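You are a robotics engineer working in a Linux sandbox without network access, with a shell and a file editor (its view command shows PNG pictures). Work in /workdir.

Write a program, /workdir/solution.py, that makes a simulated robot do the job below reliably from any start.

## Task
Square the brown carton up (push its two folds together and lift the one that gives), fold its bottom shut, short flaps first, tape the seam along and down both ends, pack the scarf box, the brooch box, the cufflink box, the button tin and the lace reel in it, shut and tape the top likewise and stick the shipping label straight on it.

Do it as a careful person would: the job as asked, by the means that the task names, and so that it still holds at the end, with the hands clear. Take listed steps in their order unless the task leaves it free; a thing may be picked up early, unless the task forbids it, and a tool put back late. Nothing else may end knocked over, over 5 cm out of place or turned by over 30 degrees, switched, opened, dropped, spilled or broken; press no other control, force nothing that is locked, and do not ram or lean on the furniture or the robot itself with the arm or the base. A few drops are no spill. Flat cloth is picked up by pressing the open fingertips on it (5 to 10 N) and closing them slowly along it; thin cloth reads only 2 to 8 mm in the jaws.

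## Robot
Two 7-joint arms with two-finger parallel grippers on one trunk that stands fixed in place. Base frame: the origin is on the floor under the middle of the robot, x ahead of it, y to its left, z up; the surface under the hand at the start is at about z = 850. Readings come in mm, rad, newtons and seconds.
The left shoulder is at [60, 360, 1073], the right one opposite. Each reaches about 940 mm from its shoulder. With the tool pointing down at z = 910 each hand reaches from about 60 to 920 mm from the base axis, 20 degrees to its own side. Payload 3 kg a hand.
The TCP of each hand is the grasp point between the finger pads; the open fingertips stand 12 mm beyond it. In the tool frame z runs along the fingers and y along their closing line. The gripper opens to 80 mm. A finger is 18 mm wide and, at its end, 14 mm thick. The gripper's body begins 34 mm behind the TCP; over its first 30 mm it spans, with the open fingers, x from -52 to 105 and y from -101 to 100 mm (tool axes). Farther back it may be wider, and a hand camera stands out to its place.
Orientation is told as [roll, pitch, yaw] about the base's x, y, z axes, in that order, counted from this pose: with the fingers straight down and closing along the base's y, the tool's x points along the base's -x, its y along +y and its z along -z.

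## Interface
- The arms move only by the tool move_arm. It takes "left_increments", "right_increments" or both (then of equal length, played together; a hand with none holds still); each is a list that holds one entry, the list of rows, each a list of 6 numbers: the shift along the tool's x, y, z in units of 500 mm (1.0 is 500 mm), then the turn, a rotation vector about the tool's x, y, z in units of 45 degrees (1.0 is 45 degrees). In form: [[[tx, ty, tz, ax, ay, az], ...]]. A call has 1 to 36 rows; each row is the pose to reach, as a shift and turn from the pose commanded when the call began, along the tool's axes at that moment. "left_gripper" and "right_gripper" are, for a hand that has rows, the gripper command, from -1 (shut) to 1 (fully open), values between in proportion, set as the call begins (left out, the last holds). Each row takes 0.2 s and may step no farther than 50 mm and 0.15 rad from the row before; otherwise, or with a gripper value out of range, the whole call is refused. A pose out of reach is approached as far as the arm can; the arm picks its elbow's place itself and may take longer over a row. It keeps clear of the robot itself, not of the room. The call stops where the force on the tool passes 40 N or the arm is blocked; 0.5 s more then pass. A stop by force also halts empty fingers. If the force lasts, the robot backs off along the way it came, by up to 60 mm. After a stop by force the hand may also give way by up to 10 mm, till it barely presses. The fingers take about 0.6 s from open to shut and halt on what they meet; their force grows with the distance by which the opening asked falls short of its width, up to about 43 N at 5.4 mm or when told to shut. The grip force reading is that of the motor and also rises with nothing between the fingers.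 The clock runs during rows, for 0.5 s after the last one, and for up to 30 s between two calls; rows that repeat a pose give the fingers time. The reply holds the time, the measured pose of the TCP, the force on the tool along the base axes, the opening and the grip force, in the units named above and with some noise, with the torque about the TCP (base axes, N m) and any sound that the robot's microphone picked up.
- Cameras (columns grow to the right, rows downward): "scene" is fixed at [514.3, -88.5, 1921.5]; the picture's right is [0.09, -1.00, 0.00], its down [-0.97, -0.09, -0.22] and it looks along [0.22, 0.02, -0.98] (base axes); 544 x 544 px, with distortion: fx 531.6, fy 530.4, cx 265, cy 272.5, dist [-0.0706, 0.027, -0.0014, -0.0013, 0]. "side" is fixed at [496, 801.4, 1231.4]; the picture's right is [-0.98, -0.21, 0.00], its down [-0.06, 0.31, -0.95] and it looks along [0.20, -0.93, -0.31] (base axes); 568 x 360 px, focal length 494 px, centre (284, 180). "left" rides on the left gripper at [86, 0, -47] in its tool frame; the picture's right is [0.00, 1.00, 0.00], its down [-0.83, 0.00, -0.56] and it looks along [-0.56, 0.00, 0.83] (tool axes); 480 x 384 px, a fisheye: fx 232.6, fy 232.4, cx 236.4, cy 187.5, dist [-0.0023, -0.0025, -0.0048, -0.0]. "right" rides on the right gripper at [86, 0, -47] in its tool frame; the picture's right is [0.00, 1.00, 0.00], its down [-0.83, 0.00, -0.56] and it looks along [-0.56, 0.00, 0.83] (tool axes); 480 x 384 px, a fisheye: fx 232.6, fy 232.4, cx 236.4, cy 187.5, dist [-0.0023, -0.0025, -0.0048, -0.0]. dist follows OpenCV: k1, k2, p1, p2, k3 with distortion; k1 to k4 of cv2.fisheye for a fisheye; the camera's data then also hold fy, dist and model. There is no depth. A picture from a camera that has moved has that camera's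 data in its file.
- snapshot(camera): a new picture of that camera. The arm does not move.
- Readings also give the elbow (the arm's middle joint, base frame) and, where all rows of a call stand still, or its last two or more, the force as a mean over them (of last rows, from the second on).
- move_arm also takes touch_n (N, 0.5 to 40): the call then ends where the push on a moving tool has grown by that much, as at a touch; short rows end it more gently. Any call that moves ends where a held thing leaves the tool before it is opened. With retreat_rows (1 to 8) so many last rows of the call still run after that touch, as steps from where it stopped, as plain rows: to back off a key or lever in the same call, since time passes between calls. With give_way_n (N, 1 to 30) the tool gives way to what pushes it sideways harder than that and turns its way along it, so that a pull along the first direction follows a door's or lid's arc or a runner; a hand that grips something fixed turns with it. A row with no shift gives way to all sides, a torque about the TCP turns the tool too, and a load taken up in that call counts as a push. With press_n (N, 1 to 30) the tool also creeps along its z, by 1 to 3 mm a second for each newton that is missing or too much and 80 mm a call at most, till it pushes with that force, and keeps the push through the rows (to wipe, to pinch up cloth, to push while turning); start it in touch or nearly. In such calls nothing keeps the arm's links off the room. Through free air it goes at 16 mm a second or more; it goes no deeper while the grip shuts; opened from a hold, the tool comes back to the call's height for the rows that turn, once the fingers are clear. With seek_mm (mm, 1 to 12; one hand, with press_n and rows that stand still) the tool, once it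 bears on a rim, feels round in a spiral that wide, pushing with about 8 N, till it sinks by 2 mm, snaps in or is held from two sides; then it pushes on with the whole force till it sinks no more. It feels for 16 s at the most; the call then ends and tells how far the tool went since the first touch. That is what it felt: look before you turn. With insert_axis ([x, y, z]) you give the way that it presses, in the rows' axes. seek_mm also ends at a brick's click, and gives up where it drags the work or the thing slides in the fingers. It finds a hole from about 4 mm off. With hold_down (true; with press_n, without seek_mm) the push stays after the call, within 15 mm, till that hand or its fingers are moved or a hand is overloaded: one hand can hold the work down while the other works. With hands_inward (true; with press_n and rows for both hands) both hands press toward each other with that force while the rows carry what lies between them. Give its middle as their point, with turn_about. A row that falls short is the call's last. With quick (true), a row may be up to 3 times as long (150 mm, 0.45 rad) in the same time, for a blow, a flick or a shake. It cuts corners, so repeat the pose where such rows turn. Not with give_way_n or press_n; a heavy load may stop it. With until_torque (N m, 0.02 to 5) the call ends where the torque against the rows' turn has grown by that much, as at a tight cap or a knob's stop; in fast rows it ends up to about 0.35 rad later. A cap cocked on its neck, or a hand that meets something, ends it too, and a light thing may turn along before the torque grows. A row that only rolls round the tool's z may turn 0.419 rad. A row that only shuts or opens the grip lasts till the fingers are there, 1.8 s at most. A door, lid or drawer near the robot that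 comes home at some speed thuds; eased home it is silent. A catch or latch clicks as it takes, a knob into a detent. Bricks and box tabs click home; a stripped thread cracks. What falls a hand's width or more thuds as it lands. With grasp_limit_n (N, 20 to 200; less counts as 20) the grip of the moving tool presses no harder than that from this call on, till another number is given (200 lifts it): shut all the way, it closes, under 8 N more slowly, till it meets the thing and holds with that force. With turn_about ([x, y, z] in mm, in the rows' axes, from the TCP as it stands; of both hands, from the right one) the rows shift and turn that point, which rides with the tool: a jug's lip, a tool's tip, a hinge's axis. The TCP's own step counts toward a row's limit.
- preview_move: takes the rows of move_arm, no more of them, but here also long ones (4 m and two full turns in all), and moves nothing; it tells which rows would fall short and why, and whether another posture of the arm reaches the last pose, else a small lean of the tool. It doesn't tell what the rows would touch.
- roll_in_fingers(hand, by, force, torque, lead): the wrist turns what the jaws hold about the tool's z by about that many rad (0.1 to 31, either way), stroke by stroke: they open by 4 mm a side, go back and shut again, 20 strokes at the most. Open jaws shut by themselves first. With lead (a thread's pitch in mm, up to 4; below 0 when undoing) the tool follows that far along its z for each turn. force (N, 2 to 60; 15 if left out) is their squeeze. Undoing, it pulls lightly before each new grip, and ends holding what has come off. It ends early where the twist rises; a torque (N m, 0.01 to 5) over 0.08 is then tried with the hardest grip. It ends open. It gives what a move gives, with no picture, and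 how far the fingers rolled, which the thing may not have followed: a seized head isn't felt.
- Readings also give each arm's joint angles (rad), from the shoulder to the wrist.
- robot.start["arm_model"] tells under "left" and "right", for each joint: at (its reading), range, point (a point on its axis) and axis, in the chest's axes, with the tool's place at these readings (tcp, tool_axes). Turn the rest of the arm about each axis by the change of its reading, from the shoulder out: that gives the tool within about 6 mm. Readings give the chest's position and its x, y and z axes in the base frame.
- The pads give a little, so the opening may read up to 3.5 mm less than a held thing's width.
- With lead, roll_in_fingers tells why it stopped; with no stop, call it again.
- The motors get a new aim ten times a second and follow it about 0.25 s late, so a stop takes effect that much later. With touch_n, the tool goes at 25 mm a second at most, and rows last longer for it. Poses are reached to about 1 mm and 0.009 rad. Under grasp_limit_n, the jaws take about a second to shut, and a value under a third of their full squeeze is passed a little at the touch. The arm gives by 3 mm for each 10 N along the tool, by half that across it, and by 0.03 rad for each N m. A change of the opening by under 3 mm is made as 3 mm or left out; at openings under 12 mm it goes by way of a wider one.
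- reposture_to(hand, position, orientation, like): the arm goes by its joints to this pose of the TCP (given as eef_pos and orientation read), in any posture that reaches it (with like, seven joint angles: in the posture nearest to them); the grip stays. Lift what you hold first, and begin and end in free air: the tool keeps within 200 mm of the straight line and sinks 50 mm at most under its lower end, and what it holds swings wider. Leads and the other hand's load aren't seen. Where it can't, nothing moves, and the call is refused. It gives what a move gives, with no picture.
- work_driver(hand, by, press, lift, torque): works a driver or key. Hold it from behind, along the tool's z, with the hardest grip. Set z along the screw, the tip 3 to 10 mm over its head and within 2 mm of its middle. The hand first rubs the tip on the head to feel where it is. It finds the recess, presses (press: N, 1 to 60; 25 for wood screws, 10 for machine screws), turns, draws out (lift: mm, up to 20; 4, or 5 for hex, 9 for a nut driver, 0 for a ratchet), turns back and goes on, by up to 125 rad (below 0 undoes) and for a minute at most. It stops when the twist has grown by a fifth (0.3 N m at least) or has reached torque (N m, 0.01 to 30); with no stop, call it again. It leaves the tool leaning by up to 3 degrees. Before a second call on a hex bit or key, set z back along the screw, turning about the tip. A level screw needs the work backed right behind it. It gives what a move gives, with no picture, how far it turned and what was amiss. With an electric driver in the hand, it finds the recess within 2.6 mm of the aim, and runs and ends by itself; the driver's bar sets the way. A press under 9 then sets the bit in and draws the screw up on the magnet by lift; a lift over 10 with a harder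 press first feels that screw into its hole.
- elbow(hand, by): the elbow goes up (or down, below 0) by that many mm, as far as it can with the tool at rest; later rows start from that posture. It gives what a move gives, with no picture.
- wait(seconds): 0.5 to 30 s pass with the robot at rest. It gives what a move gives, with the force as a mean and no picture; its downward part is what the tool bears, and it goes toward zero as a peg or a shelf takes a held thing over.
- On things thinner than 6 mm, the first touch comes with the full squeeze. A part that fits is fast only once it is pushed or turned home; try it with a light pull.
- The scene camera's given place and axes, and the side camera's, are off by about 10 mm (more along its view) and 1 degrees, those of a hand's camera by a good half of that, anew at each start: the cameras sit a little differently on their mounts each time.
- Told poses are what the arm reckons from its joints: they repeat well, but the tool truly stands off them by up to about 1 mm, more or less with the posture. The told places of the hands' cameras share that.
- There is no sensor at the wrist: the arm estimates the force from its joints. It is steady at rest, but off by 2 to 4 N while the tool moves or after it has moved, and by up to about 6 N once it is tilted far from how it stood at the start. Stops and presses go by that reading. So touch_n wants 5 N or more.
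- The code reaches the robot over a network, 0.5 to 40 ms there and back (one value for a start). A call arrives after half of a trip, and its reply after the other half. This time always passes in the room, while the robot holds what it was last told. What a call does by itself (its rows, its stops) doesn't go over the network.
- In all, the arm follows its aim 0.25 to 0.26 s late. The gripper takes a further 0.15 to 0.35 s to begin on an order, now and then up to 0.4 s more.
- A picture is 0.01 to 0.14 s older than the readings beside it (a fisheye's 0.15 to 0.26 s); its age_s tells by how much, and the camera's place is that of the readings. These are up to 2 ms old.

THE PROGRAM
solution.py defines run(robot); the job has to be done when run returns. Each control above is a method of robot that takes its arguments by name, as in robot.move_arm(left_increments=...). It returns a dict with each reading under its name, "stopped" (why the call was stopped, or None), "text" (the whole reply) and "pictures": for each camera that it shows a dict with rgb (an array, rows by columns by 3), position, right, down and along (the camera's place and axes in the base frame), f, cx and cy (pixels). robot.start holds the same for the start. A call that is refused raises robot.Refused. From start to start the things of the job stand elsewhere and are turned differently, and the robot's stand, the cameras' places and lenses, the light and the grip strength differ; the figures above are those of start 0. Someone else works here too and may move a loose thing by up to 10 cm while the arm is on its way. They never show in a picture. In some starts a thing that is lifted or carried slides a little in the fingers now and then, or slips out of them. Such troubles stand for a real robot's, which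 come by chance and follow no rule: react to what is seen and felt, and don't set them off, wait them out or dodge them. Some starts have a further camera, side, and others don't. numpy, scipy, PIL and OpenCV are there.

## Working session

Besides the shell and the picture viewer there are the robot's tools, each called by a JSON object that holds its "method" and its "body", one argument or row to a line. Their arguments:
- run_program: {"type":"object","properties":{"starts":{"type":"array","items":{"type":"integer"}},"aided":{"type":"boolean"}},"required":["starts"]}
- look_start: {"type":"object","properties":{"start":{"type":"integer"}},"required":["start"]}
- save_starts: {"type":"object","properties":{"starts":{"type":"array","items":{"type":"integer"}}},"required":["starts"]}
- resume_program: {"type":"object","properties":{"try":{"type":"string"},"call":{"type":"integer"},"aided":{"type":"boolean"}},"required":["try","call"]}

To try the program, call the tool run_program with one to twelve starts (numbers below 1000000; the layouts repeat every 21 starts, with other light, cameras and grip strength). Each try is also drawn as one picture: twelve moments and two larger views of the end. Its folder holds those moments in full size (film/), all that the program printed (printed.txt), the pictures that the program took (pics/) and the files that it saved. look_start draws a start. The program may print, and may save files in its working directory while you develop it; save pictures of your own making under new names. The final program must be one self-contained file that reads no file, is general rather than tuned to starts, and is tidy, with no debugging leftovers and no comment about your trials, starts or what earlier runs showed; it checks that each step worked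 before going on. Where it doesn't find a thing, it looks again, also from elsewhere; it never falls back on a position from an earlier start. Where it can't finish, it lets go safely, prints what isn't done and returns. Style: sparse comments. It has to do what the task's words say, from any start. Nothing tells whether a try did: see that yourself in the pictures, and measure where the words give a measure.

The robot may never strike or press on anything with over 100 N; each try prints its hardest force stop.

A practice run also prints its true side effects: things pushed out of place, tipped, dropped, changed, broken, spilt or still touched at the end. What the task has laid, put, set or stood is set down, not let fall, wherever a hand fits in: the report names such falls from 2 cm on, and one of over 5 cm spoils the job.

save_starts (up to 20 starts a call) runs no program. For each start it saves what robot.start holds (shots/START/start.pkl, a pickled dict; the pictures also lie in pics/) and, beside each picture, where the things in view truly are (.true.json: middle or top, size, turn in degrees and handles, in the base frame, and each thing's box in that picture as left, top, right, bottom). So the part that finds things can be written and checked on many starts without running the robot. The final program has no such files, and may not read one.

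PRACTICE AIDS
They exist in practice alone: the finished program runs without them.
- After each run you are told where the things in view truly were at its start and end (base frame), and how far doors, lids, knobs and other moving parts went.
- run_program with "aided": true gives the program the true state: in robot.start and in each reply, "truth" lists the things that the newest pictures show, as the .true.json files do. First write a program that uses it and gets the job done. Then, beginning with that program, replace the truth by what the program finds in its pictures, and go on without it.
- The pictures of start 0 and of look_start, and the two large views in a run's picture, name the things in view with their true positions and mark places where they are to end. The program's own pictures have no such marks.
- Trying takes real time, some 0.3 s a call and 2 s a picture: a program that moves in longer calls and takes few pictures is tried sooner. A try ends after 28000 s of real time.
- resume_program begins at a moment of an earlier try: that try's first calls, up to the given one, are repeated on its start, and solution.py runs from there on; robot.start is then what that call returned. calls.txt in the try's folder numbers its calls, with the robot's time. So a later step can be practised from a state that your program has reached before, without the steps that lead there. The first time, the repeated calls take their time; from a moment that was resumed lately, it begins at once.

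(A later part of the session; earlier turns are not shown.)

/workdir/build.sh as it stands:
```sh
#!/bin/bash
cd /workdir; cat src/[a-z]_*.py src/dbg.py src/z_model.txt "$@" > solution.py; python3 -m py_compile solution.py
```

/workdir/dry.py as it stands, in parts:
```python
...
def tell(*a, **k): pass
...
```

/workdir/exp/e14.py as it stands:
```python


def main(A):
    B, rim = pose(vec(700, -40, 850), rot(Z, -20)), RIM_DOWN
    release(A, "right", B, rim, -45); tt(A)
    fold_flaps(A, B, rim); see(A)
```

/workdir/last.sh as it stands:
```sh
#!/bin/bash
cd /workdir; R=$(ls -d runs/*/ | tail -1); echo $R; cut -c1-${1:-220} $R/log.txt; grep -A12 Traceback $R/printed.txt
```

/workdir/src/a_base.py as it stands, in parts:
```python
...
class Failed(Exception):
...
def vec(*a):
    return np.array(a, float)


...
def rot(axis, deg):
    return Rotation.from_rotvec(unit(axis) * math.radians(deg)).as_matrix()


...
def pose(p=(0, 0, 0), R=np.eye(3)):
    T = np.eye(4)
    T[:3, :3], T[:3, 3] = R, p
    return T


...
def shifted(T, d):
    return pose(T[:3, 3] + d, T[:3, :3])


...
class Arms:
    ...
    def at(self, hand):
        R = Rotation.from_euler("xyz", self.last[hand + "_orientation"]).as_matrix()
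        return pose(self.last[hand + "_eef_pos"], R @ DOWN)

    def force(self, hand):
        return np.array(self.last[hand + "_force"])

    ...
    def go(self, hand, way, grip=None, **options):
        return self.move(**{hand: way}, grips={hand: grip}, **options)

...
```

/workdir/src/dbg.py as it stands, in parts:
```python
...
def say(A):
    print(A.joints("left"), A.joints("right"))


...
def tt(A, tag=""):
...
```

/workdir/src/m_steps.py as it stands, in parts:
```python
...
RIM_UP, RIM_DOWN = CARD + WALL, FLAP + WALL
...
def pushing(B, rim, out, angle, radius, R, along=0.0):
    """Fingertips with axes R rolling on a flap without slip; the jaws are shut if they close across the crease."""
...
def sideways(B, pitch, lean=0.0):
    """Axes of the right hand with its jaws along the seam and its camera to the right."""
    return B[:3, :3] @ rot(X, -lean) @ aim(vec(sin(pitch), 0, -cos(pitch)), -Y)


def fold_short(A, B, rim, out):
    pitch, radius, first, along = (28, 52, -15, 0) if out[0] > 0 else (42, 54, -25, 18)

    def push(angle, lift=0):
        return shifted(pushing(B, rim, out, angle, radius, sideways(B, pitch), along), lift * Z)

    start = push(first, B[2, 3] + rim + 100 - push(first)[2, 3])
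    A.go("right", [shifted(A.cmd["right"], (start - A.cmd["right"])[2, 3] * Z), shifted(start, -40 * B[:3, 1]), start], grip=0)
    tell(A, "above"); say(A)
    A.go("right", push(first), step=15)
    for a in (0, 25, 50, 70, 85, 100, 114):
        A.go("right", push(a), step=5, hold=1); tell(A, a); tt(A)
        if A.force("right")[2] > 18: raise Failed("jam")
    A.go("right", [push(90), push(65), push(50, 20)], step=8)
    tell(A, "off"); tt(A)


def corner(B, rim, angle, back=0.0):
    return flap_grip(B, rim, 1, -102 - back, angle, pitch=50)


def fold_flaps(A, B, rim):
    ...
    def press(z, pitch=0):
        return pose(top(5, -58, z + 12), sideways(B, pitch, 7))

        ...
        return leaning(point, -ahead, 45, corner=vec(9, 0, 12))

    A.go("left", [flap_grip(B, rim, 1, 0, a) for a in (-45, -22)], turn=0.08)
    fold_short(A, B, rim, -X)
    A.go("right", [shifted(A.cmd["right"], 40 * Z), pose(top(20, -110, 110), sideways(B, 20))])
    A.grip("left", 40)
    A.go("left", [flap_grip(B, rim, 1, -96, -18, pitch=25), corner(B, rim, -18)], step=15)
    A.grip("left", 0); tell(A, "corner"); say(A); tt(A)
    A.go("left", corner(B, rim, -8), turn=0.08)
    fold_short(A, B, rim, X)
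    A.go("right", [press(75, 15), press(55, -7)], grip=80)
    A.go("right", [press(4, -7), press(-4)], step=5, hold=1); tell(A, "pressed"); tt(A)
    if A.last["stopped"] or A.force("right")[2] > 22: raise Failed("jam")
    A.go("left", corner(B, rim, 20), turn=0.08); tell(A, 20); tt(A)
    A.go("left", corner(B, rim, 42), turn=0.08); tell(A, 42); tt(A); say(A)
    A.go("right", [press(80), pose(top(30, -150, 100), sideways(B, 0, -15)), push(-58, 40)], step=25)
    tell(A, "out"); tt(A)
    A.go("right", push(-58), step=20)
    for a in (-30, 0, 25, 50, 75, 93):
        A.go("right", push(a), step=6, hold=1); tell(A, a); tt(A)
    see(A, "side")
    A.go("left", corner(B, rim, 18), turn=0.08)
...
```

```bash
cd /workdir && ./last.sh
```

```text
runs/036_start2/
       wall=83 b[L0 R-0 F-34 B-67] t[- - - B-2] at [691.4 -36.6 978.3] yaw -19.8 v[  -1   -2 -100]
[above] t=107.4 | l [ 733   53 1082] e1.0/0.00 F[ 3.8 -1.1  5. ] w3.4 | r [ 543   -2 1125] e1.8/0.01 F[-1.1 -1.7  0. ] w0.0
[-0.   0.7  0.6  1.1  0.   1.3  0.1] [ 0.2 -0.   0.5  2.1 -0.8  0.9  0. ]
[0] t=110.5 | l [ 734   53 1082] e0.9/0.00 F[ 3.1 -1.1  5. ] w3.4 | r [ 570  -12 1088] e1.5/0.01 F[-2.4  0.1 -1.9] w0.0
       wall=89 b[L4 R-0 F-34 B-23] t[- - - B-1] at [695.6 -40.4 976.3] yaw -19.8 v[   0    0 -100]
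[25] t=112.4 | l [ 733   53 1082] e1.0/0.00 F[ 3.5 -1.6  5. ] w3.4 | r [ 596  -19 1085] e2.9/0.01 F[-3.2  3.3  1.7] w0.0
       wall=95 b[L19 R-0 F-34 B-23] t[L0 - - -] at [703.  -43.  976.3] yaw -19.8 v[   0    0 -100]
[50] t=114.3 | l [ 733   52 1082] e1.3/0.00 F[ 3.  -1.9  4.9] w3.4 | r [ 618  -27 1069] e2.9/0.01 F[-2.6  2.3  3. ] w0.0
       wall=94 b[L45 R-0 F-34 B-23] t[L0 - - -] at [703.1 -43.5 976.3] yaw -19.6 v[   0    0 -100]
[70] t=115.6 | l [ 733   52 1082] e1.7/0.00 F[ 2.7 -2.4  4.9] w3.4 | r [ 626  -30 1059] e3.4/0.01 F[-1.4  3.8  7.6] w0.0
       wall=94 b[L62 R-0 F-34 B-23] t[L0 - - -] at [702.6 -44.  976.3] yaw -19.9 v[   0    0 -100]
[85] t=116.9 | l [ 733   52 1082] e1.6/0.00 F[ 2.5 -2.4  4.7] w3.4 | r [ 630  -31 1049] e2.9/0.01 F[-0.7  2.7  6.2] w0.0
       wall=94 b[L80 R-0 F-34 B-23] t[L0 - - -] at [702.6 -44.1 976.3] yaw -19.8 v[   0    0 -100]
[100] t=118.2 | l [ 733   52 1082] e1.3/0.00 F[ 3.2 -2.   4.2] w3.4 | r [ 630  -31 1046] e9.4/0.01 F[-1.   0.3 19.4] w0.0
       wall=94 b[L81 R-0 F-34 B-23] t[L0 - - -] at [702.6 -43.7 976.3] yaw -19.6 v[   0    0 -100]
FAILED ['main:599', 'fold_flaps:449'] jam
[fail] t=118.2 | l [ 733   52 1082] e1.3/0.00 F[ 3.2 -2.   4.2] w3.4 | r [ 630  -31 1046] e9.4/0.01 F[-1.   0.3 19.4] w0.0
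[-0.   0.7  0.6  1.1  0.   1.3  0.1] [ 0.2  0.2  0.4  2.  -1.1  0.8  0.1]
      see wall=94 b[L82 R-0 F-34 B-23] t[L0 - - -] at [702.7 -43.6 976.3] yaw -19.5 v[   0    0 -100]
```

```bash
cd /workdir
tail -5 runs/036_start2/calls.txt; cat > exp/e15.py <<'EOF'


def main(A):
    B, rim = pose(vec(700, -40, 850), rot(Z, -20)), RIM_DOWN
    T = pushing(B, rim, -X, 92, 54, sideways(B, 42), 18)
    for d in (0, 3, 6, 9, 12, 15):
        A.go("right", shifted(T, -d * B[:3, 0]), step=3, hold=1); tell(A, d); tt(A)
    for a in (100, 114):
        A.go("right", pushing(B, rim, -X, a, 48, sideways(B, 42), 18), step=4, hold=1); tell(A, a); tt(A)
EOF
./build.sh exp/e15.py
```

```text
50 115.6 s move_arm
51 116.9 s move_arm
52 118.2 s move_arm
53 118.2 s snapshot
54 119.3 s wait
```

{"method": "resume_program", "body": {
  "try": "036_start2",
  "call": 51,
  "aided": true
}}

```text
start 2: the program ran to its end; ended at 125 s after 8 calls; force stops 0; side effects: pc carton left bottom is still touched; pc carton back bottom is still touched; pc carton front bottom is still touched; picture: runs/037_start2/film.png
truly, at the start (base frame, mm): brown carton middle [715.0, -15.0, 852.0], turned -95.0 degrees; scarf box middle [686.0, 278.0, 872.0], turned 83.0 degrees; brown carton inside top [671.0, -11.0, 928.0], turned -95.0 degrees; brooch box middle [765.0, 220.0, 871.0], turned 83.0 degrees; cufflink box middle [776.0, 315.0, 873.0], turned 83.0 degrees; button tin middle [847.0, 210.0, 873.0], turned 83.0 degrees; lace reel middle [859.0, 305.0, 873.0], turned 83.0 degrees; shipping label middle [984.0, -318.0, 925.0], turned -89.0 degrees; brown carton back bottom flap middle [615.0, -157.0, 861.0], turned to 0.0 degrees (shut 90.0, open 0.0); brown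 carton right bottom flap middle [616.0, -192.0, 854.0], turned to -0.0 degrees (shut 90.0, open 0.0); brown carton back wall middle [703.0, -164.0, 861.0], turned to 178.0 degrees (shut 90.0, open 0.0); brown carton right wall middle [701.0, -199.0, 854.0], turned to 2.0 degrees (shut 90.0, open 0.0); brown carton front bottom flap middle [627.0, -8.0, 852.0], turned to 0.0 degrees (shut 90.0, open 0.0); brown carton left bottom flap middle [633.0, 27.0, 858.0], turned to 0.0 degrees (shut 90.0, open 0.0); brown carton back top flap middle [792.0, -171.0, 861.0], turned to 0.0 degrees (shut 90.0, open 0.0); brown carton left wall middle [718.0, 20.0, 858.0], turned to 2.0 degrees (shut 90.0, open 0.0)
truly, at the end (base frame, mm): brown carton middle [673.0, -115.0, 976.0], turned -19.0 degrees; scarf box middle [686.0, 278.0, 872.0], turned 83.0 degrees; brown carton inside top [699.0, -42.0, 1021.0], turned -19.0 degrees; brooch box middle [765.0, 220.0, 871.0], turned 83.0 degrees; cufflink box middle [776.0, 315.0, 873.0], turned 83.0 degrees; button tin middle [847.0, 210.0, 873.0], turned 83.0 degrees; lace reel middle [859.0, 305.0, 873.0], turned 83.0 degrees; shipping label middle [984.0, -318.0, 925.0], turned -89.0 degrees; brown carton back bottom flap middle [728.0, 45.0, 1062.0], turned to -23.2 degrees (shut 90.0, open 0.0); brown carton left bottom flap middle [627.0, -17.0, 1011.0], turned to 108.1 degrees (shut 90.0, open 0.0); brown carton left wall middle [593.0, -5.0, 976.0], turned to 90.4 degrees (shut 90.0, open 0.0); brown carton back wall middle [723.0, 31.0, 976.0], turned to 89.6 degrees (shut 90.0, open 0.0); brown carton front bottom flap middle [665.0, -138.0, 1056.0], turned to -39.8 degrees (shut 90.0, open 0.0); brown carton left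 top flap middle [593.0, -5.0, 892.0], turned to 0.0 degrees (shut 90.0, open 0.0); brown carton right bottom flap middle [804.0, -79.0, 1061.0], turned to -0.0 degrees (shut 90.0, open 0.0); brown carton front top flap middle [673.0, -114.0, 888.0], turned to 0.9 degrees (shut 90.0, open 0.0)
truly, parts that move: brown carton back bottom flap turns from 90 (shut) to 0 (open) degrees: 0 at the start, -67.9 to 0 on the way, -23.2 at the end; brown carton right bottom flap turns from 90 (shut) to 0 (open) degrees: -0 at the start, -0 to -0 on the way, -0 at the end; brown carton back wall turns from 90 (shut) to 0 (open) degrees: 178 at the start, 85.4 to 178 on the way, 89.6 at the end; brown carton right wall turns from 90 (shut) to 0 (open) degrees: 2 at the start, 2 to 94.6 on the way, 93.4 at the end; brown carton front bottom flap turns from 90 (shut) to 0 (open) degrees: 0 at the start, -68.3 to 0 on the way, -39.8 at the end; brown carton left bottom flap turns from 90 (shut) to 0 (open) degrees: 0 at the start, 0 to 108.1 on the way, 108.1 at the end; brown carton back top flap turns from 90 (shut) to 0 (open) degrees: 0 at the start, -1.9 to 0.6 on the way, -1 at the end; brown carton left wall turns from 90 (shut) to 0 (open) degrees: 2 at the start, 2 to 94.6 on the way, 90.4 at the end
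```

```bash
cd /workdir && ./last.sh
```

```text
runs/037_start2/
[0] t=118.2 | l [ 733   51 1082] e0.5/0.00 F[ 3.5 -3.4  3.6] w3.4 | r [ 629  -32 1047] e4.7/0.01 F[-1.   5.4 11.7] w0.0
       wall=94 b[L82 R-0 F-34 B-24] t[L0 - - -] at [702.4 -45.  976.3] yaw -19.4 v[   0    0 -100]
[3] t=119.1 | l [ 733   51 1082] e0.6/0.01 F[ 1.6 -2.5  3.8] w3.4 | r [ 628  -33 1046] e3.7/0.01 F[2.8 2.9 9.9] w0.0
       wall=93 b[L83 R-0 F-34 B-24] t[L0 - - -] at [701.9 -44.9 976.3] yaw -19.1 v[   0    0 -100]
[6] t=120.0 | l [ 733   52 1082] e0.2/0.00 F[ 1.8 -2.4  4. ] w3.4 | r [ 626  -34 1043] e1.9/0.00 F[3.3 1.6 4.6] w0.0
       wall=92 b[L90 R-0 F-34 B-24] t[L0 - F2 -] at [699.9 -43.6 976.4] yaw -19.0 v[   0    0 -100]
[9] t=121.0 | l [ 733   52 1082] e0.1/0.00 F[ 2.1 -2.1  3.7] w3.4 | r [ 623  -33 1042] e2.6/0.01 F[3.6 0.5 5. ] w0.0
       wall=90 b[L90 R-0 F-34 B-24] t[L0 - F2 -] at [698.2 -43.1 976.4] yaw -19.3 v[   0    0 -100]
[12] t=121.9 | l [ 733   52 1082] e0.2/0.00 F[ 1.5 -1.8  3.7] w3.4 | r [ 621  -33 1042] e3.4/0.01 F[4.2 0.2 4. ] w0.0
       wall=89 b[L91 R-0 F-34 B-24] t[L0 - F2 -] at [696.4 -42.3 976.4] yaw -19.3 v[   0    0 -100]
[15] t=122.8 | l [ 733   52 1082] e0.4/0.00 F[ 1.5 -1.3  4. ] w3.4 | r [ 618  -32 1042] e3.9/0.01 F[ 4.2 -0.4  3.7] w0.0
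       wall=88 b[L91 R-0 F-35 B-23] t[L0 - F1 -] at [695.5 -41.5 976.4] yaw -19.5 v[   0    0 -100]
[100] t=124.1 | l [ 733   52 1082] e0.5/0.00 F[ 2.8 -2.1  4.1] w3.4 | r [ 624  -32 1038] e1.1/0.01 F[-4.1  2.7  5.3] w0.0
       wall=90 b[L97 R-0 F-36 B-23] t[L0 - F1 -] at [698.2 -42.1 976.4] yaw -19.4 v[   0    0 -100]
[114] t=125.4 | l [ 733   52 1082] e0.5/0.00 F[ 2.8 -1.8  4.2] w3.4 | r [ 622  -32 1031] e1.4/0.01 F[-2.9  1.6  7.5] w0.0
       wall=90 b[L108 R-0 F-40 B-23] t[L0 - F1 -] at [698.2 -42.1 976.4] yaw -19.4 v[   0    0 -100]
```

```bash
cd /workdir
python3 - <<'EOF'
s=open('/workdir/src/m_steps.py').read()
i=s.index('def fold_short');j=s.index('def corner')
s=s[:i]+'''def sink(A, hand, goal, way):
    """Lowers the hand to the goal. A flap that catches on the rim is worked in by drawing it along `way`."""
    drawn, stuck = 0.0, 0
    for _ in range(30):
        height = A.at(hand)[2, 3] - goal[2, 3]
        if height < 2.5:
            return drawn
        caught = A.at(hand)[2, 3] - A.cmd[hand][2, 3] > 3.5
        drawn += 4 * caught * (1 if stuck < 4 or stuck > 11 else -1)
        A.go(hand, shifted(goal, drawn * way + max(0, height - 6) * Z), step=4)
        stuck += caught and A.at(hand)[2, 3] - goal[2, 3] > height - 0.8
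        tell(A, f"sink {drawn} {height:.1f}", [hand]); tt(A)
    raise Failed("a short flap catches on the rim")


def fold_short(A, B, rim, out):
    pitch, radius, first, along = (28, 52, -15, 0) if out[0] > 0 else (42, 54, -25, 18)

    def push(angle, lift=0):
        return shifted(pushing(B, rim, out, angle, radius, sideways(B, pitch), along), lift * Z)

    start = push(first, B[2, 3] + rim + 100 - push(first)[2, 3])
    A.go("right", [shifted(A.cmd["right"], (start - A.cmd["right"])[2, 3] * Z), shifted(start, -40 * B[:3, 1]), start], grip=0)
    tell(A, "above"); say(A)
    A.go("right", push(first), step=15)
    A.go("right", [push(a) for a in (0, 15, 30, 45, 60, 75)], step=5); tell(A, 75); tt(A)
    radius -= sink(A, "right", push(96), B[:3, :3] @ out)
    A.go("right", [push(105), push(118)], step=4, hold=1); tell(A, 118); tt(A)
    A.go("right", [push(90), push(65), push(50, 20)], step=8)
    tell(A, "off"); tt(A)


'''+s[j:]
s=s.replace('''    A.go("left", corner(B, rim, -8), turn=0.08)
''','''    A.go("left", corner(B, rim, -2), turn=0.08)
''')
s=s.replace('''    A.go("right", [press(75, 15), press(55, -7)], grip=80)
    A.go("right", [press(4, -7), press(-4)], step=5, hold=1); tell(A, "pressed"); tt(A)
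    if A.last["stopped"] or A.force("right")[2] > 22: raise Failed("jam")
''','''    A.go("right", [press(75, 15), press(55)], grip=80)
    A.go("right", press(16), step=5); tell(A, "touch"); tt(A)
    sink(A, "right", press(-5), ahead)
''')
open('/workdir/src/m_steps.py','w').write(s)
EOF
./build.sh exp/e14.py
```

```text
(no output)
```

{"method": "resume_program", "body": {
  "try": "026_start2",
  "call": 40,
  "aided": true
}}

```text
start 2: the program ran to its end; ended at 198 s after 66 calls; force stops 6, the hardest at 50 N; side effects: pc carton back bottom is still touched; picture: runs/038_start2/film.png
truly, at the start (base frame, mm): brown carton middle [715.0, -15.0, 852.0], turned -95.0 degrees; scarf box middle [686.0, 278.0, 872.0], turned 83.0 degrees; brown carton inside top [671.0, -11.0, 928.0], turned -95.0 degrees; brooch box middle [765.0, 220.0, 871.0], turned 83.0 degrees; cufflink box middle [776.0, 315.0, 873.0], turned 83.0 degrees; button tin middle [847.0, 210.0, 873.0], turned 83.0 degrees; lace reel middle [859.0, 305.0, 873.0], turned 83.0 degrees; shipping label middle [984.0, -318.0, 925.0], turned -89.0 degrees; brown carton back bottom flap middle [615.0, -157.0, 861.0], turned to 0.0 degrees (shut 90.0, open 0.0); brown carton right bottom flap middle [616.0, -192.0, 854.0], turned to -0.0 degrees (shut 90.0, open 0.0); brown carton back wall middle [703.0, -164.0, 861.0], turned to 178.0 degrees (shut 90.0, open 0.0); brown carton right wall middle [701.0, -199.0, 854.0], turned to 2.0 degrees (shut 90.0, open 0.0); brown carton front bottom flap middle [627.0, -8.0, 852.0], turned to 0.0 degrees (shut 90.0, open 0.0); brown carton left bottom flap middle [633.0, 27.0, 858.0], turned to 0.0 degrees (shut 90.0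, open 0.0); brown carton back top flap middle [792.0, -171.0, 861.0], turned to 0.0 degrees (shut 90.0, open 0.0); brown carton left wall middle [718.0, 20.0, 858.0], turned to 2.0 degrees (shut 90.0, open 0.0)
truly, at the end (base frame, mm): brown carton middle [689.0, -88.0, 977.0], turned 2.0 degrees; scarf box middle [686.0, 278.0, 872.0], turned 83.0 degrees; brown carton inside top [686.0, -11.0, 1022.0], turned 2.0 degrees; brooch box middle [765.0, 220.0, 871.0], turned 83.0 degrees; cufflink box middle [776.0, 315.0, 873.0], turned 83.0 degrees; button tin middle [847.0, 210.0, 873.0], turned 83.0 degrees; lace reel middle [859.0, 305.0, 873.0], turned 83.0 degrees; shipping label middle [984.0, -318.0, 925.0], turned -89.0 degrees; brown carton back bottom flap middle [688.0, 64.0, 1066.0], turned to 2.3 degrees (shut 90.0, open 0.0); brown carton left bottom flap middle [608.0, -14.0, 1044.0], turned to 56.4 degrees (shut 90.0, open 0.0); brown carton front bottom flap middle [689.0, -105.0, 1062.0], turned to -27.2 degrees (shut 90.0, open 0.0); brown carton back wall middle [689.0, 66.0, 977.0], turned to 91.8 degrees (shut 90.0, open 0.0); brown carton left wall middle [577.0, -14.0, 976.0], turned to 88.2 degrees (shut 90.0, open 0.0); brown carton right bottom flap middle [767.0, -7.0, 1043.0], turned to 61.4 degrees (shut 90.0, open 0.0); brown carton left top flap middle [578.0, -14.0, 891.0], turned to 0.0 degrees (shut 90.0, open 0.0); brown carton back top flap middle [689.0, 66.0, 888.0], turned to -0.2 degrees (shut 90.0, open 0.0)
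truly, parts that move: brown carton back bottom flap turns from 90 (shut) to 0 (open) degrees: 0 at the start, -67.9 to 25.9 on the way, 2.3 at the end; brown carton right bottom flap turns from 90 (shut) to 0 (open) degrees: -0 at the start, -0 to 115.8 on the way, 61.4 at the end; brown carton back wall turns from 90 (shut) to 0 (open) degrees: 178 at the start, 83.5 to 178 on the way, 91.8 at the end; brown carton right wall turns from 90 (shut) to 0 (open) degrees: 2 at the start, 2 to 96.5 on the way, 89.4 at the end; brown carton front bottom flap turns from 90 (shut) to 0 (open) degrees: 0 at the start, -69.1 to 0 on the way, -27.2 at the end; brown carton left bottom flap turns from 90 (shut) to 0 (open) degrees: 0 at the start, 0 to 111.7 on the way, 56.4 at the end; brown carton back top flap turns from 90 (shut) to 0 (open) degrees: 0 at the start, -1.9 to 0.6 on the way, -0.2 at the end; brown carton left wall turns from 90 (shut) to 0 (open) degrees: 2 at the start, 2 to 96.5 on the way, 88.2 at the end
```

```bash
cd /workdir && ./last.sh 170
```

```text
runs/038_start2/
       wall=83 b[L0 R-0 F-34 B-67] t[- - - B-2] at [691.4 -36.5 978.2] yaw -19.9 v[  -1   -2 -100]
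[above] t=107.3 | l [ 734   53 1082] e0.8/0.00 F[ 4.4 -2.6  4.5] w3.4 | r [ 543   -2 1125] e1.4/0.01 F[-0.5 -1.4 -0.3] w0.0
[-0.   0.7  0.6  1.1  0.   1.3  0.1] [ 0.2 -0.   0.5  2.1 -0.9  0.9  0. ]
[75] t=113.8 | l [ 733   52 1082] e1.7/0.01 F[ 2.  -3.2  4.6] w3.4 | r [ 628  -31 1056] e2.8/0.01 F[0.2 2.6 7.7] w0.0
       wall=96 b[L66 R-0 F-34 B-23] t[L0 - - -] at [705.5 -44.9 976.3] yaw -19.7 v[   0    0 -100]
[sink 0.0 16.4] t=114.7 | r [ 630  -31 1052] e3.3/0.01 F[-1.7  3.6  7.3] w0.0
       wall=96 b[L73 R-0 F-34 B-23] t[L0 - - -] at [705.5 -45.  976.3] yaw -19.7 v[   0    0 -100]
[sink 0.0 12.4] t=115.4 | r [ 630  -32 1050] e4.2/0.01 F[-0.5  3.5 10. ] w0.0
       wall=96 b[L77 R-0 F-34 B-24] t[L0 - - -] at [705.4 -45.2 976.3] yaw -19.6 v[   0    0 -100]
[sink 4.0 10.1] t=116.3 | r [ 628  -32 1048] e3.9/0.01 F[ 4.6  1.  10.3] w0.0
       wall=95 b[L80 R-0 F-34 B-24] t[L0 - - -] at [703.4 -44.3 976.3] yaw -19.5 v[   0    0 -100]
[sink 8.0 7.7] t=117.2 | r [ 624  -32 1043] e1.9/0.00 F[ 2.5 -1.6  6.3] w0.0
       wall=92 b[L88 R-0 F-34 B-23] t[L0 - - -] at [700.1 -42.5 976.3] yaw -19.6 v[   0    0 -100]
[sink 8.0 3.4] t=117.9 | r [ 624  -32 1041] e1.5/0.00 F[1.9 0.2 5.8] w0.0
       wall=92 b[L92 R-0 F-34 B-23] t[L0 - F1 -] at [700.1 -42.5 976.4] yaw -19.6 v[   0    0 -100]
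[118] t=119.4 | l [ 733   52 1082] e0.9/0.00 F[ 2.3 -1.9  4.6] w3.4 | r [ 622  -31 1030] e1.5/0.01 F[ 2.3 -1.2  6. ] w0.0
       wall=92 b[L112 R-0 F-38 B-23] t[L0 - F1 -] at [700.  -42.5 976.4] yaw -19.6 v[   0    0 -100]
[off] t=121.6 | l [ 733   53 1082] e0.7/0.00 F[ 1.6 -1.3  4.6] w3.4 | r [ 613  -28 1082] e2.0/0.01 F[-0.1  0.  -1.5] w0.0
       wall=91 b[L57 R-0 F-34 B-23] t[L0 - - -] at [698.7 -41.5 976.3] yaw -19.8 v[   0    0 -100]
[corner] t=129.9 | l [ 636   82 1083] e2.1/0.01 F[ 1.8 -2.2  5.5] w3.4 | r [ 681 -149 1134] e2.1/0.01 F[-0.5 -0.5 -0.4] w0.0
[-0.6  0.2  1.2  2.2  1.2 -0.2 -0.9] [-0.   0.2  0.4  1.8 -0.4  1.  -0.7]
       wall=82 b[L56 R-0 F-34 B-19] t[L0 - - -] at [688.3 -39.3 976.6] yaw -20.6 v[   0    0 -100]
[above] t=134.9 | l [ 630   69 1086] e0.8/0.01 F[ 1.7 -2.6  7.2] w3.4 | r [ 829  -86 1124] e2.8/0.01 F[-1.4  0.  -1.8] w0.0
[ 1.4  0.1 -0.9  2.3  0.6 -0.1 -0.3] [ 0.2  0.7  0.3  1.  -0.6  1.1 -0.6]
[75] t=141.5 | l [ 628   71 1086] e3.8/0.01 F[-2.7  4.   0.2] w4.0 | r [ 751  -58 1073] e13.0/0.01 F[ 3.8 -5.  22.2] w0.0
       wall=83 b[L56 R55 F-34 B-6] t[- R-0 - -] at [683.3 -40.5 976.3] yaw -21.6 v[   0    0 -100]
[sink 4.0 36.9] t=142.4 | r [ 752  -59 1073] e6.5/0.01 F[ 2.7 -4.2 12.9] w0.0
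       wall=83 b[L56 R55 F-34 B-6] t[- R-0 - -] at [683.4 -40.3 976.4] yaw -21.7 v[   0    0 -100]
[sink 8.0 37.4] t=143.3 | r [ 754  -59 1074] e6.5/0.01 F[-2.3 -1.9 12. ] w0.0
       wall=84 b[L56 R55 F-34 B-5] t[- R-0 - -] at [685.3 -40.  976.4] yaw -21.5 v[   0    0 -100]
[sink 12.0 37.7] t=144.2 | r [ 757  -60 1070] e3.2/0.01 F[-1.9  0.4  5.6] w0.0
       wall=85 b[L56 R60 F-33 B-3] t[- R-0 - -] at [688.9 -40.5 976.3] yaw -21.1 v[   0    0 -100]
[sink 12.0 33.6] t=145.1 | r [ 757  -59 1069] e5.6/0.01 F[-1.7 -0.9  9.7] w0.0
       wall=85 b[L56 R60 F-33 B-3] t[- R-0 - -] at [688.9 -40.5 976.3] yaw -21.1 v[   0    0 -100]
[sink 16.0 32.6] t=146.0 | r [ 761  -60 1064] e3.2/0.01 F[-2.5  0.2  6.2] w0.0
       wall=86 b[L56 R64 F-33 B-3] t[- R-0 - -] at [689.8 -40.6 976.3] yaw -21.0 v[   0    0 -100]
[sink 16.0 28.1] t=146.9 | r [ 762  -61 1060] e3.3/0.01 F[-2.5  0.2  7.6] w0.0
       wall=86 b[L56 R67 F-33 B-3] t[- R-0 - -] at [690.7 -40.9 976.3] yaw -20.9 v[   0    0 -100]
[sink 16.0 24.5] t=147.7 | r [ 761  -61 1059] e4.9/0.00 F[-1.4 -0.4 10.9] w0.0
       wall=86 b[L56 R69 F-33 B-3] t[- R-0 - -] at [690.7 -41.  976.3] yaw -20.9 v[   0    0 -100]
[sink 20.0 22.7] t=148.6 | r [ 765  -62 1054] e3.0/0.01 F[-3.4  1.2  4.2] w0.0
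       wall=87 b[L56 R74 F-33 B-3] t[- R-0 - -] at [691.7 -41.  976.3] yaw -21.0 v[   0    0 -100]
[sink 20.0 17.5] t=149.5 | r [ 765  -62 1050] e3.6/0.01 F[-4.   0.7  7. ] w0.0
       wall=87 b[L56 R79 F-33 B-3] t[- R-0 - -] at [692.3 -41.  976.3] yaw -21.0 v[   0    0 -100]
[sink 20.0 13.6] t=150.2 | r [ 765  -62 1049] e6.0/0.01 F[-2.5 -0.5 12.1] w0.0
       wall=87 b[L57 R80 F-33 B-3] t[- R-0 - -] at [692.3 -41.  976.3] yaw -21.0 v[   0    0 -100]
[sink 24.0 12.9] t=151.1 | r [ 769  -63 1044] e2.8/0.01 F[-4.1  0.7  4.9] w0.0
       wall=88 b[L60 R87 F-33 B-2] t[- R-0 - -] at [693.3 -41.3 976.3] yaw -20.9 v[   0    0 -100]
[sink 24.0 7.5] t=152.0 | r [ 770  -64 1040] e3.2/0.02 F[0.5 0.2 8.6] w0.0
       wall=88 b[L62 R92 F-33 B-2] t[- R-0 - -] at [693.1 -41.3 976.3] yaw -20.9 v[   0    0 -100]
[sink 24.0 4.2] t=152.7 | r [ 770  -64 1038] e2.5/0.02 F[ 0.6 -1.4  8.3] w0.0
       wall=88 b[L63 R95 F-33 B-2] t[- R-0 - -] at [693.2 -41.6 976.3] yaw -21.0 v[   0    0 -100]
[118] t=154.8 | l [ 629   68 1086] e2.1/0.01 F[-1.6 -0.4  4.9] w3.4 | r [ 774  -66 1026] e3.1/0.03 F[ 4.4 -1.7  9.8] w0.0
       wall=87 b[L72 R116 F-33 B-3] t[- R-0 - -] at [692.5 -41.5 976.4] yaw -21.1 v[   0    0 -100]
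[off] t=157.3 | l [ 629   68 1086] e1.9/0.01 F[-1.4 -1.3  5.5] w3.4 | r [ 782  -69 1087] e2.2/0.00 F[-0.4 -0.4 -1.4] w0.0
       wall=86 b[L56 R61 F-33 B-3] t[- R-0 - -] at [690.9 -40.5 976.4] yaw -20.8 v[   0    0 -100]
[touch] t=161.1 | l [ 630   69 1086] e1.3/0.01 F[-1.6  0.4  6.9] w3.4 | r [ 685  -96 1054] e0.6/0.00 F[-0.6 -0.6  3.3] w80.0
       wall=87 b[L56 R74 F-33 B-3] t[- - F1 -] at [693.5 -39.7 976.3] yaw -20.3 v[   0    0 -100]
[sink 0.0 20.6] t=162.0 | r [ 685  -96 1049] e1.1/0.00 F[-0.9 -1.6  6.6] w79.4
       wall=87 b[L57 R79 F-33 B-3] t[- - F1 -] at [693.9 -39.6 976.3] yaw -20.3 v[   0    0 -100]
[sink 0.0 15.6] t=162.9 | r [ 686  -96 1047] e3.9/0.01 F[ 1.1 -1.3 12.1] w78.7
       wall=87 b[L59 R81 F-33 B-2] t[- - F1 -] at [693.9 -39.5 976.3] yaw -20.3 v[   0    0 -100]
[sink 4.0 13.4] t=163.8 | r [ 689  -97 1042] e1.3/0.00 F[-1.2 -1.   7.4] w79.2
       wall=87 b[L63 R86 F-33 B-2] t[- - F1 -] at [694.  -39.5 976.3] yaw -20.5 v[   0    0 -100]
[sink 4.0 8.4] t=164.8 | r [ 690  -97 1040] e4.2/0.01 F[ 2.4 -0.9 10.7] w78.1
       wall=87 b[L65 R88 F-33 B-2] t[- - F1 -] at [693.9 -39.3 976.3] yaw -20.4 v[   0    0 -100]
[sink 8.0 6.4] t=165.7 | r [ 692  -98 1034] e1.2/0.00 F[-0.7  0.1  5.4] w78.8
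       wall=87 b[L69 R95 F-33 B-2] t[- - F1 -] at [694.1 -39.3 976.3] yaw -20.4 v[   0    0 -100]
[20] t=167.2 | l [ 622   49 1085] e2.6/0.02 F[0.1 4.5 8.2] w4.4 | r [ 693 -100 1034] e0.8/0.00 F[ 0.2 -3.   3.4] w79.0
       wall=87 b[L69 R95 F-33 B15] t[- - F3 -] at [693.4 -42.  976.4] yaw -19.9 v[   0    0 -100]
[42] t=168.7 | l [ 614   30 1081] e9.3/0.03 F[-2.   6.4 27.1] w13.9 | r [ 693 -100 1033] e1.6/0.01 F[ 2.8 -3.8  1.7] w79.2
       wall=87 b[L70 R95 F-33 B16] t[- - F15 -] at [687.6 -58.9 974.6] yaw -19.0 v[   0    1 -100]
[ 2.   1.  -1.5  2.2  0.5  0.1 -0.2] [-0.3  0.7  0.9  1.4 -0.6  1.4 -0.5]
[out] t=171.8 | l [ 614   29 1081] e8.9/0.03 F[-0.3  3.5 25.4] w13.5 | r [ 687 -191 1100] e0.9/0.00 F[-4.9  2.7  2.4] w80.0
       wall=87 b[L71 R95 F-34 B16] t[L0 - - -] at [687.7 -58.6 974.6] yaw -19.1 v[   0    1 -100]
[-30] t=174.6 | l [ 615   40 1082] e14.6/0.03 F[-2.8 22.  26. ] w12.7 | r [ 695 -184 1093] e16.9/0.04 F[ -7.9 -22.5  25.6] w79.6
       wall=87 b[L73 R95 F-43 B19] t[L0 - - -] at [693.  -43.1 976.3] yaw -16.4 v[   0    0 -100]
[0] t=175.6 STOP=row 3 (right hand): the force on the tool passed its limit  | l [ 617   40 1083] e15.8/0.05 F[-1.8  2.   6.7] w11.6 | r [ 698 -178 1098] e0.0/0.00 F[-4. 
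       wall=87 b[L73 R95 F-34 B19] t[L0 - - -] at [693.8 -42.3 977.5] yaw -16.7 v[   0    2 -100]
[25] t=177.8 STOP=row 9 (right hand): the force on the tool passed its limit  | l [ 618   50 1086] e25.0/0.07 F[-1.7  2.7  3.3] w9.7 | r [ 711 -146 1110] e0.0/0.00 F[ 1. 
       wall=87 b[L74 R95 F-20 B20] t[L0 - - -] at [698.6 -27.5 979.7] yaw -15.2 v[   1    4 -100]
[50] t=179.4 STOP=row 6 (right hand): the force on the tool passed its limit  | l [ 620   57 1094] e35.7/0.10 F[-2.   1.8  3.8] w6.1 | r [ 717 -134 1103] e0.0/0.00 F[-1.2
       wall=87 b[L75 R95 F-19 B21] t[L0 - - -] at [704.6  -7.  982.7] yaw -13.9 v[  3  12 -99]
[75] t=181.7 STOP=row 9 (right hand): the force on the tool passed its limit  | l [ 619   66 1094] e43.5/0.12 F[-4.1  4.1  5. ] w4.9 | r [ 733 -119 1091] e0.0/0.00 F[-1.6
       wall=87 b[L77 R95 F-30 B23] t[L0 - - -] at [709.1  12.2 983.7] yaw -8.9 v[  2  13 -99]
[93] t=184.2 STOP=row 10 (right hand): the force on the tool passed its limit | l [ 617   76 1097] e53.2/0.15 F[-0.9  1.9  3.1] w4.4 | r [ 739 -114 1065] e0.0/0.00 F[-2.9
       wall=87 b[L78 R94 F-50 B26] t[L0 - - -] at [709.7  34.5 985.8] yaw -6.0 v[  2  19 -98]
      see wall=87 b[L78 R94 F-50 B26] t[L0 - - -] at [709.6  34.4 985.7] yaw -5.9 v[  1  19 -98]
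[astride] t=189.8 | l [ 632   78 1117] e53.7/0.13 F[-2.   2.2  1.1] w46.2 | r [ 740 -114 1065] e0.6/0.01 F[-1.2 -0.4  2.8] w80.0
       wall=88 b[L56 R67 F-54 B2] t[- - F-26 -] at [704.6  32.7 983.8] yaw -4.3 v[  1  14 -99]
[30] t=191.1 | l [ 629   68 1115] e57.5/0.13 F[-2.1  6.4  6.6] w46.9 | r [ 741 -116 1067] e3.0/0.00 F[ 1.2 -2.1  3.6] w80.0
       wall=89 b[L56 R67 F-52 B6] t[- - F-26 -] at [700.8  28.9 984.8] yaw -3.1 v[  1  15 -99]
[50] t=192.6 | l [ 626   56 1108] e60.4/0.13 F[-6.6 13.8 11.8] w47.9 | r [ 743 -121 1069] e8.8/0.01 F[ 6.  -8.1  7.3] w80.2
       wall=89 b[L56 R67 F-52 B6] t[- - F-19 -] at [695.5  17.1 985. ] yaw 0.2 v[  0  13 -99]
[75] t=194.1 | l [ 622   46 1091] e62.8/0.15 F[-15.   22.2  16.5] w48.5 | r [ 746 -128 1075] e18.5/0.04 F[  9.6 -19.5  16.8] w80.2
       wall=89 b[L56 R67 F-55 B6] t[- - F7 -] at [693.5  -4.3 976.2] yaw 2.4 v[   0    0 -100]
[94] t=195.0 STOP=row 2 (left hand): the force on the tool passed its limit a | l [ 624   45 1091] e0.0/0.00 F[-0.4 -0.1  5.5] w46.0 | r [ 747 -128 1074] e18.8/0.05 F[-1.
       wall=89 b[L56 R66 F-45 B5] t[- - F4 -] at [695.3  -7.1 976.3] yaw 2.2 v[   0    0 -100]
[held] t=197.3 | l [ 624   45 1091] e0.6/0.01 F[1.4 0.3 2.4] w49.0 | r [ 696 -189 1161] e15.1/0.05 F[-1.3  3.  -1.8] w80.0
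       wall=88 b[L56 R61 F-27 B2] t[L0 - - B-0] at [688.9 -10.8 977.3] yaw 1.8 v[   1    0 -100]
      see wall=88 b[L56 R61 F-27 B2] t[L0 - - B-0] at [688.8 -10.7 977.4] yaw 1.8 v[   1    0 -100]
```

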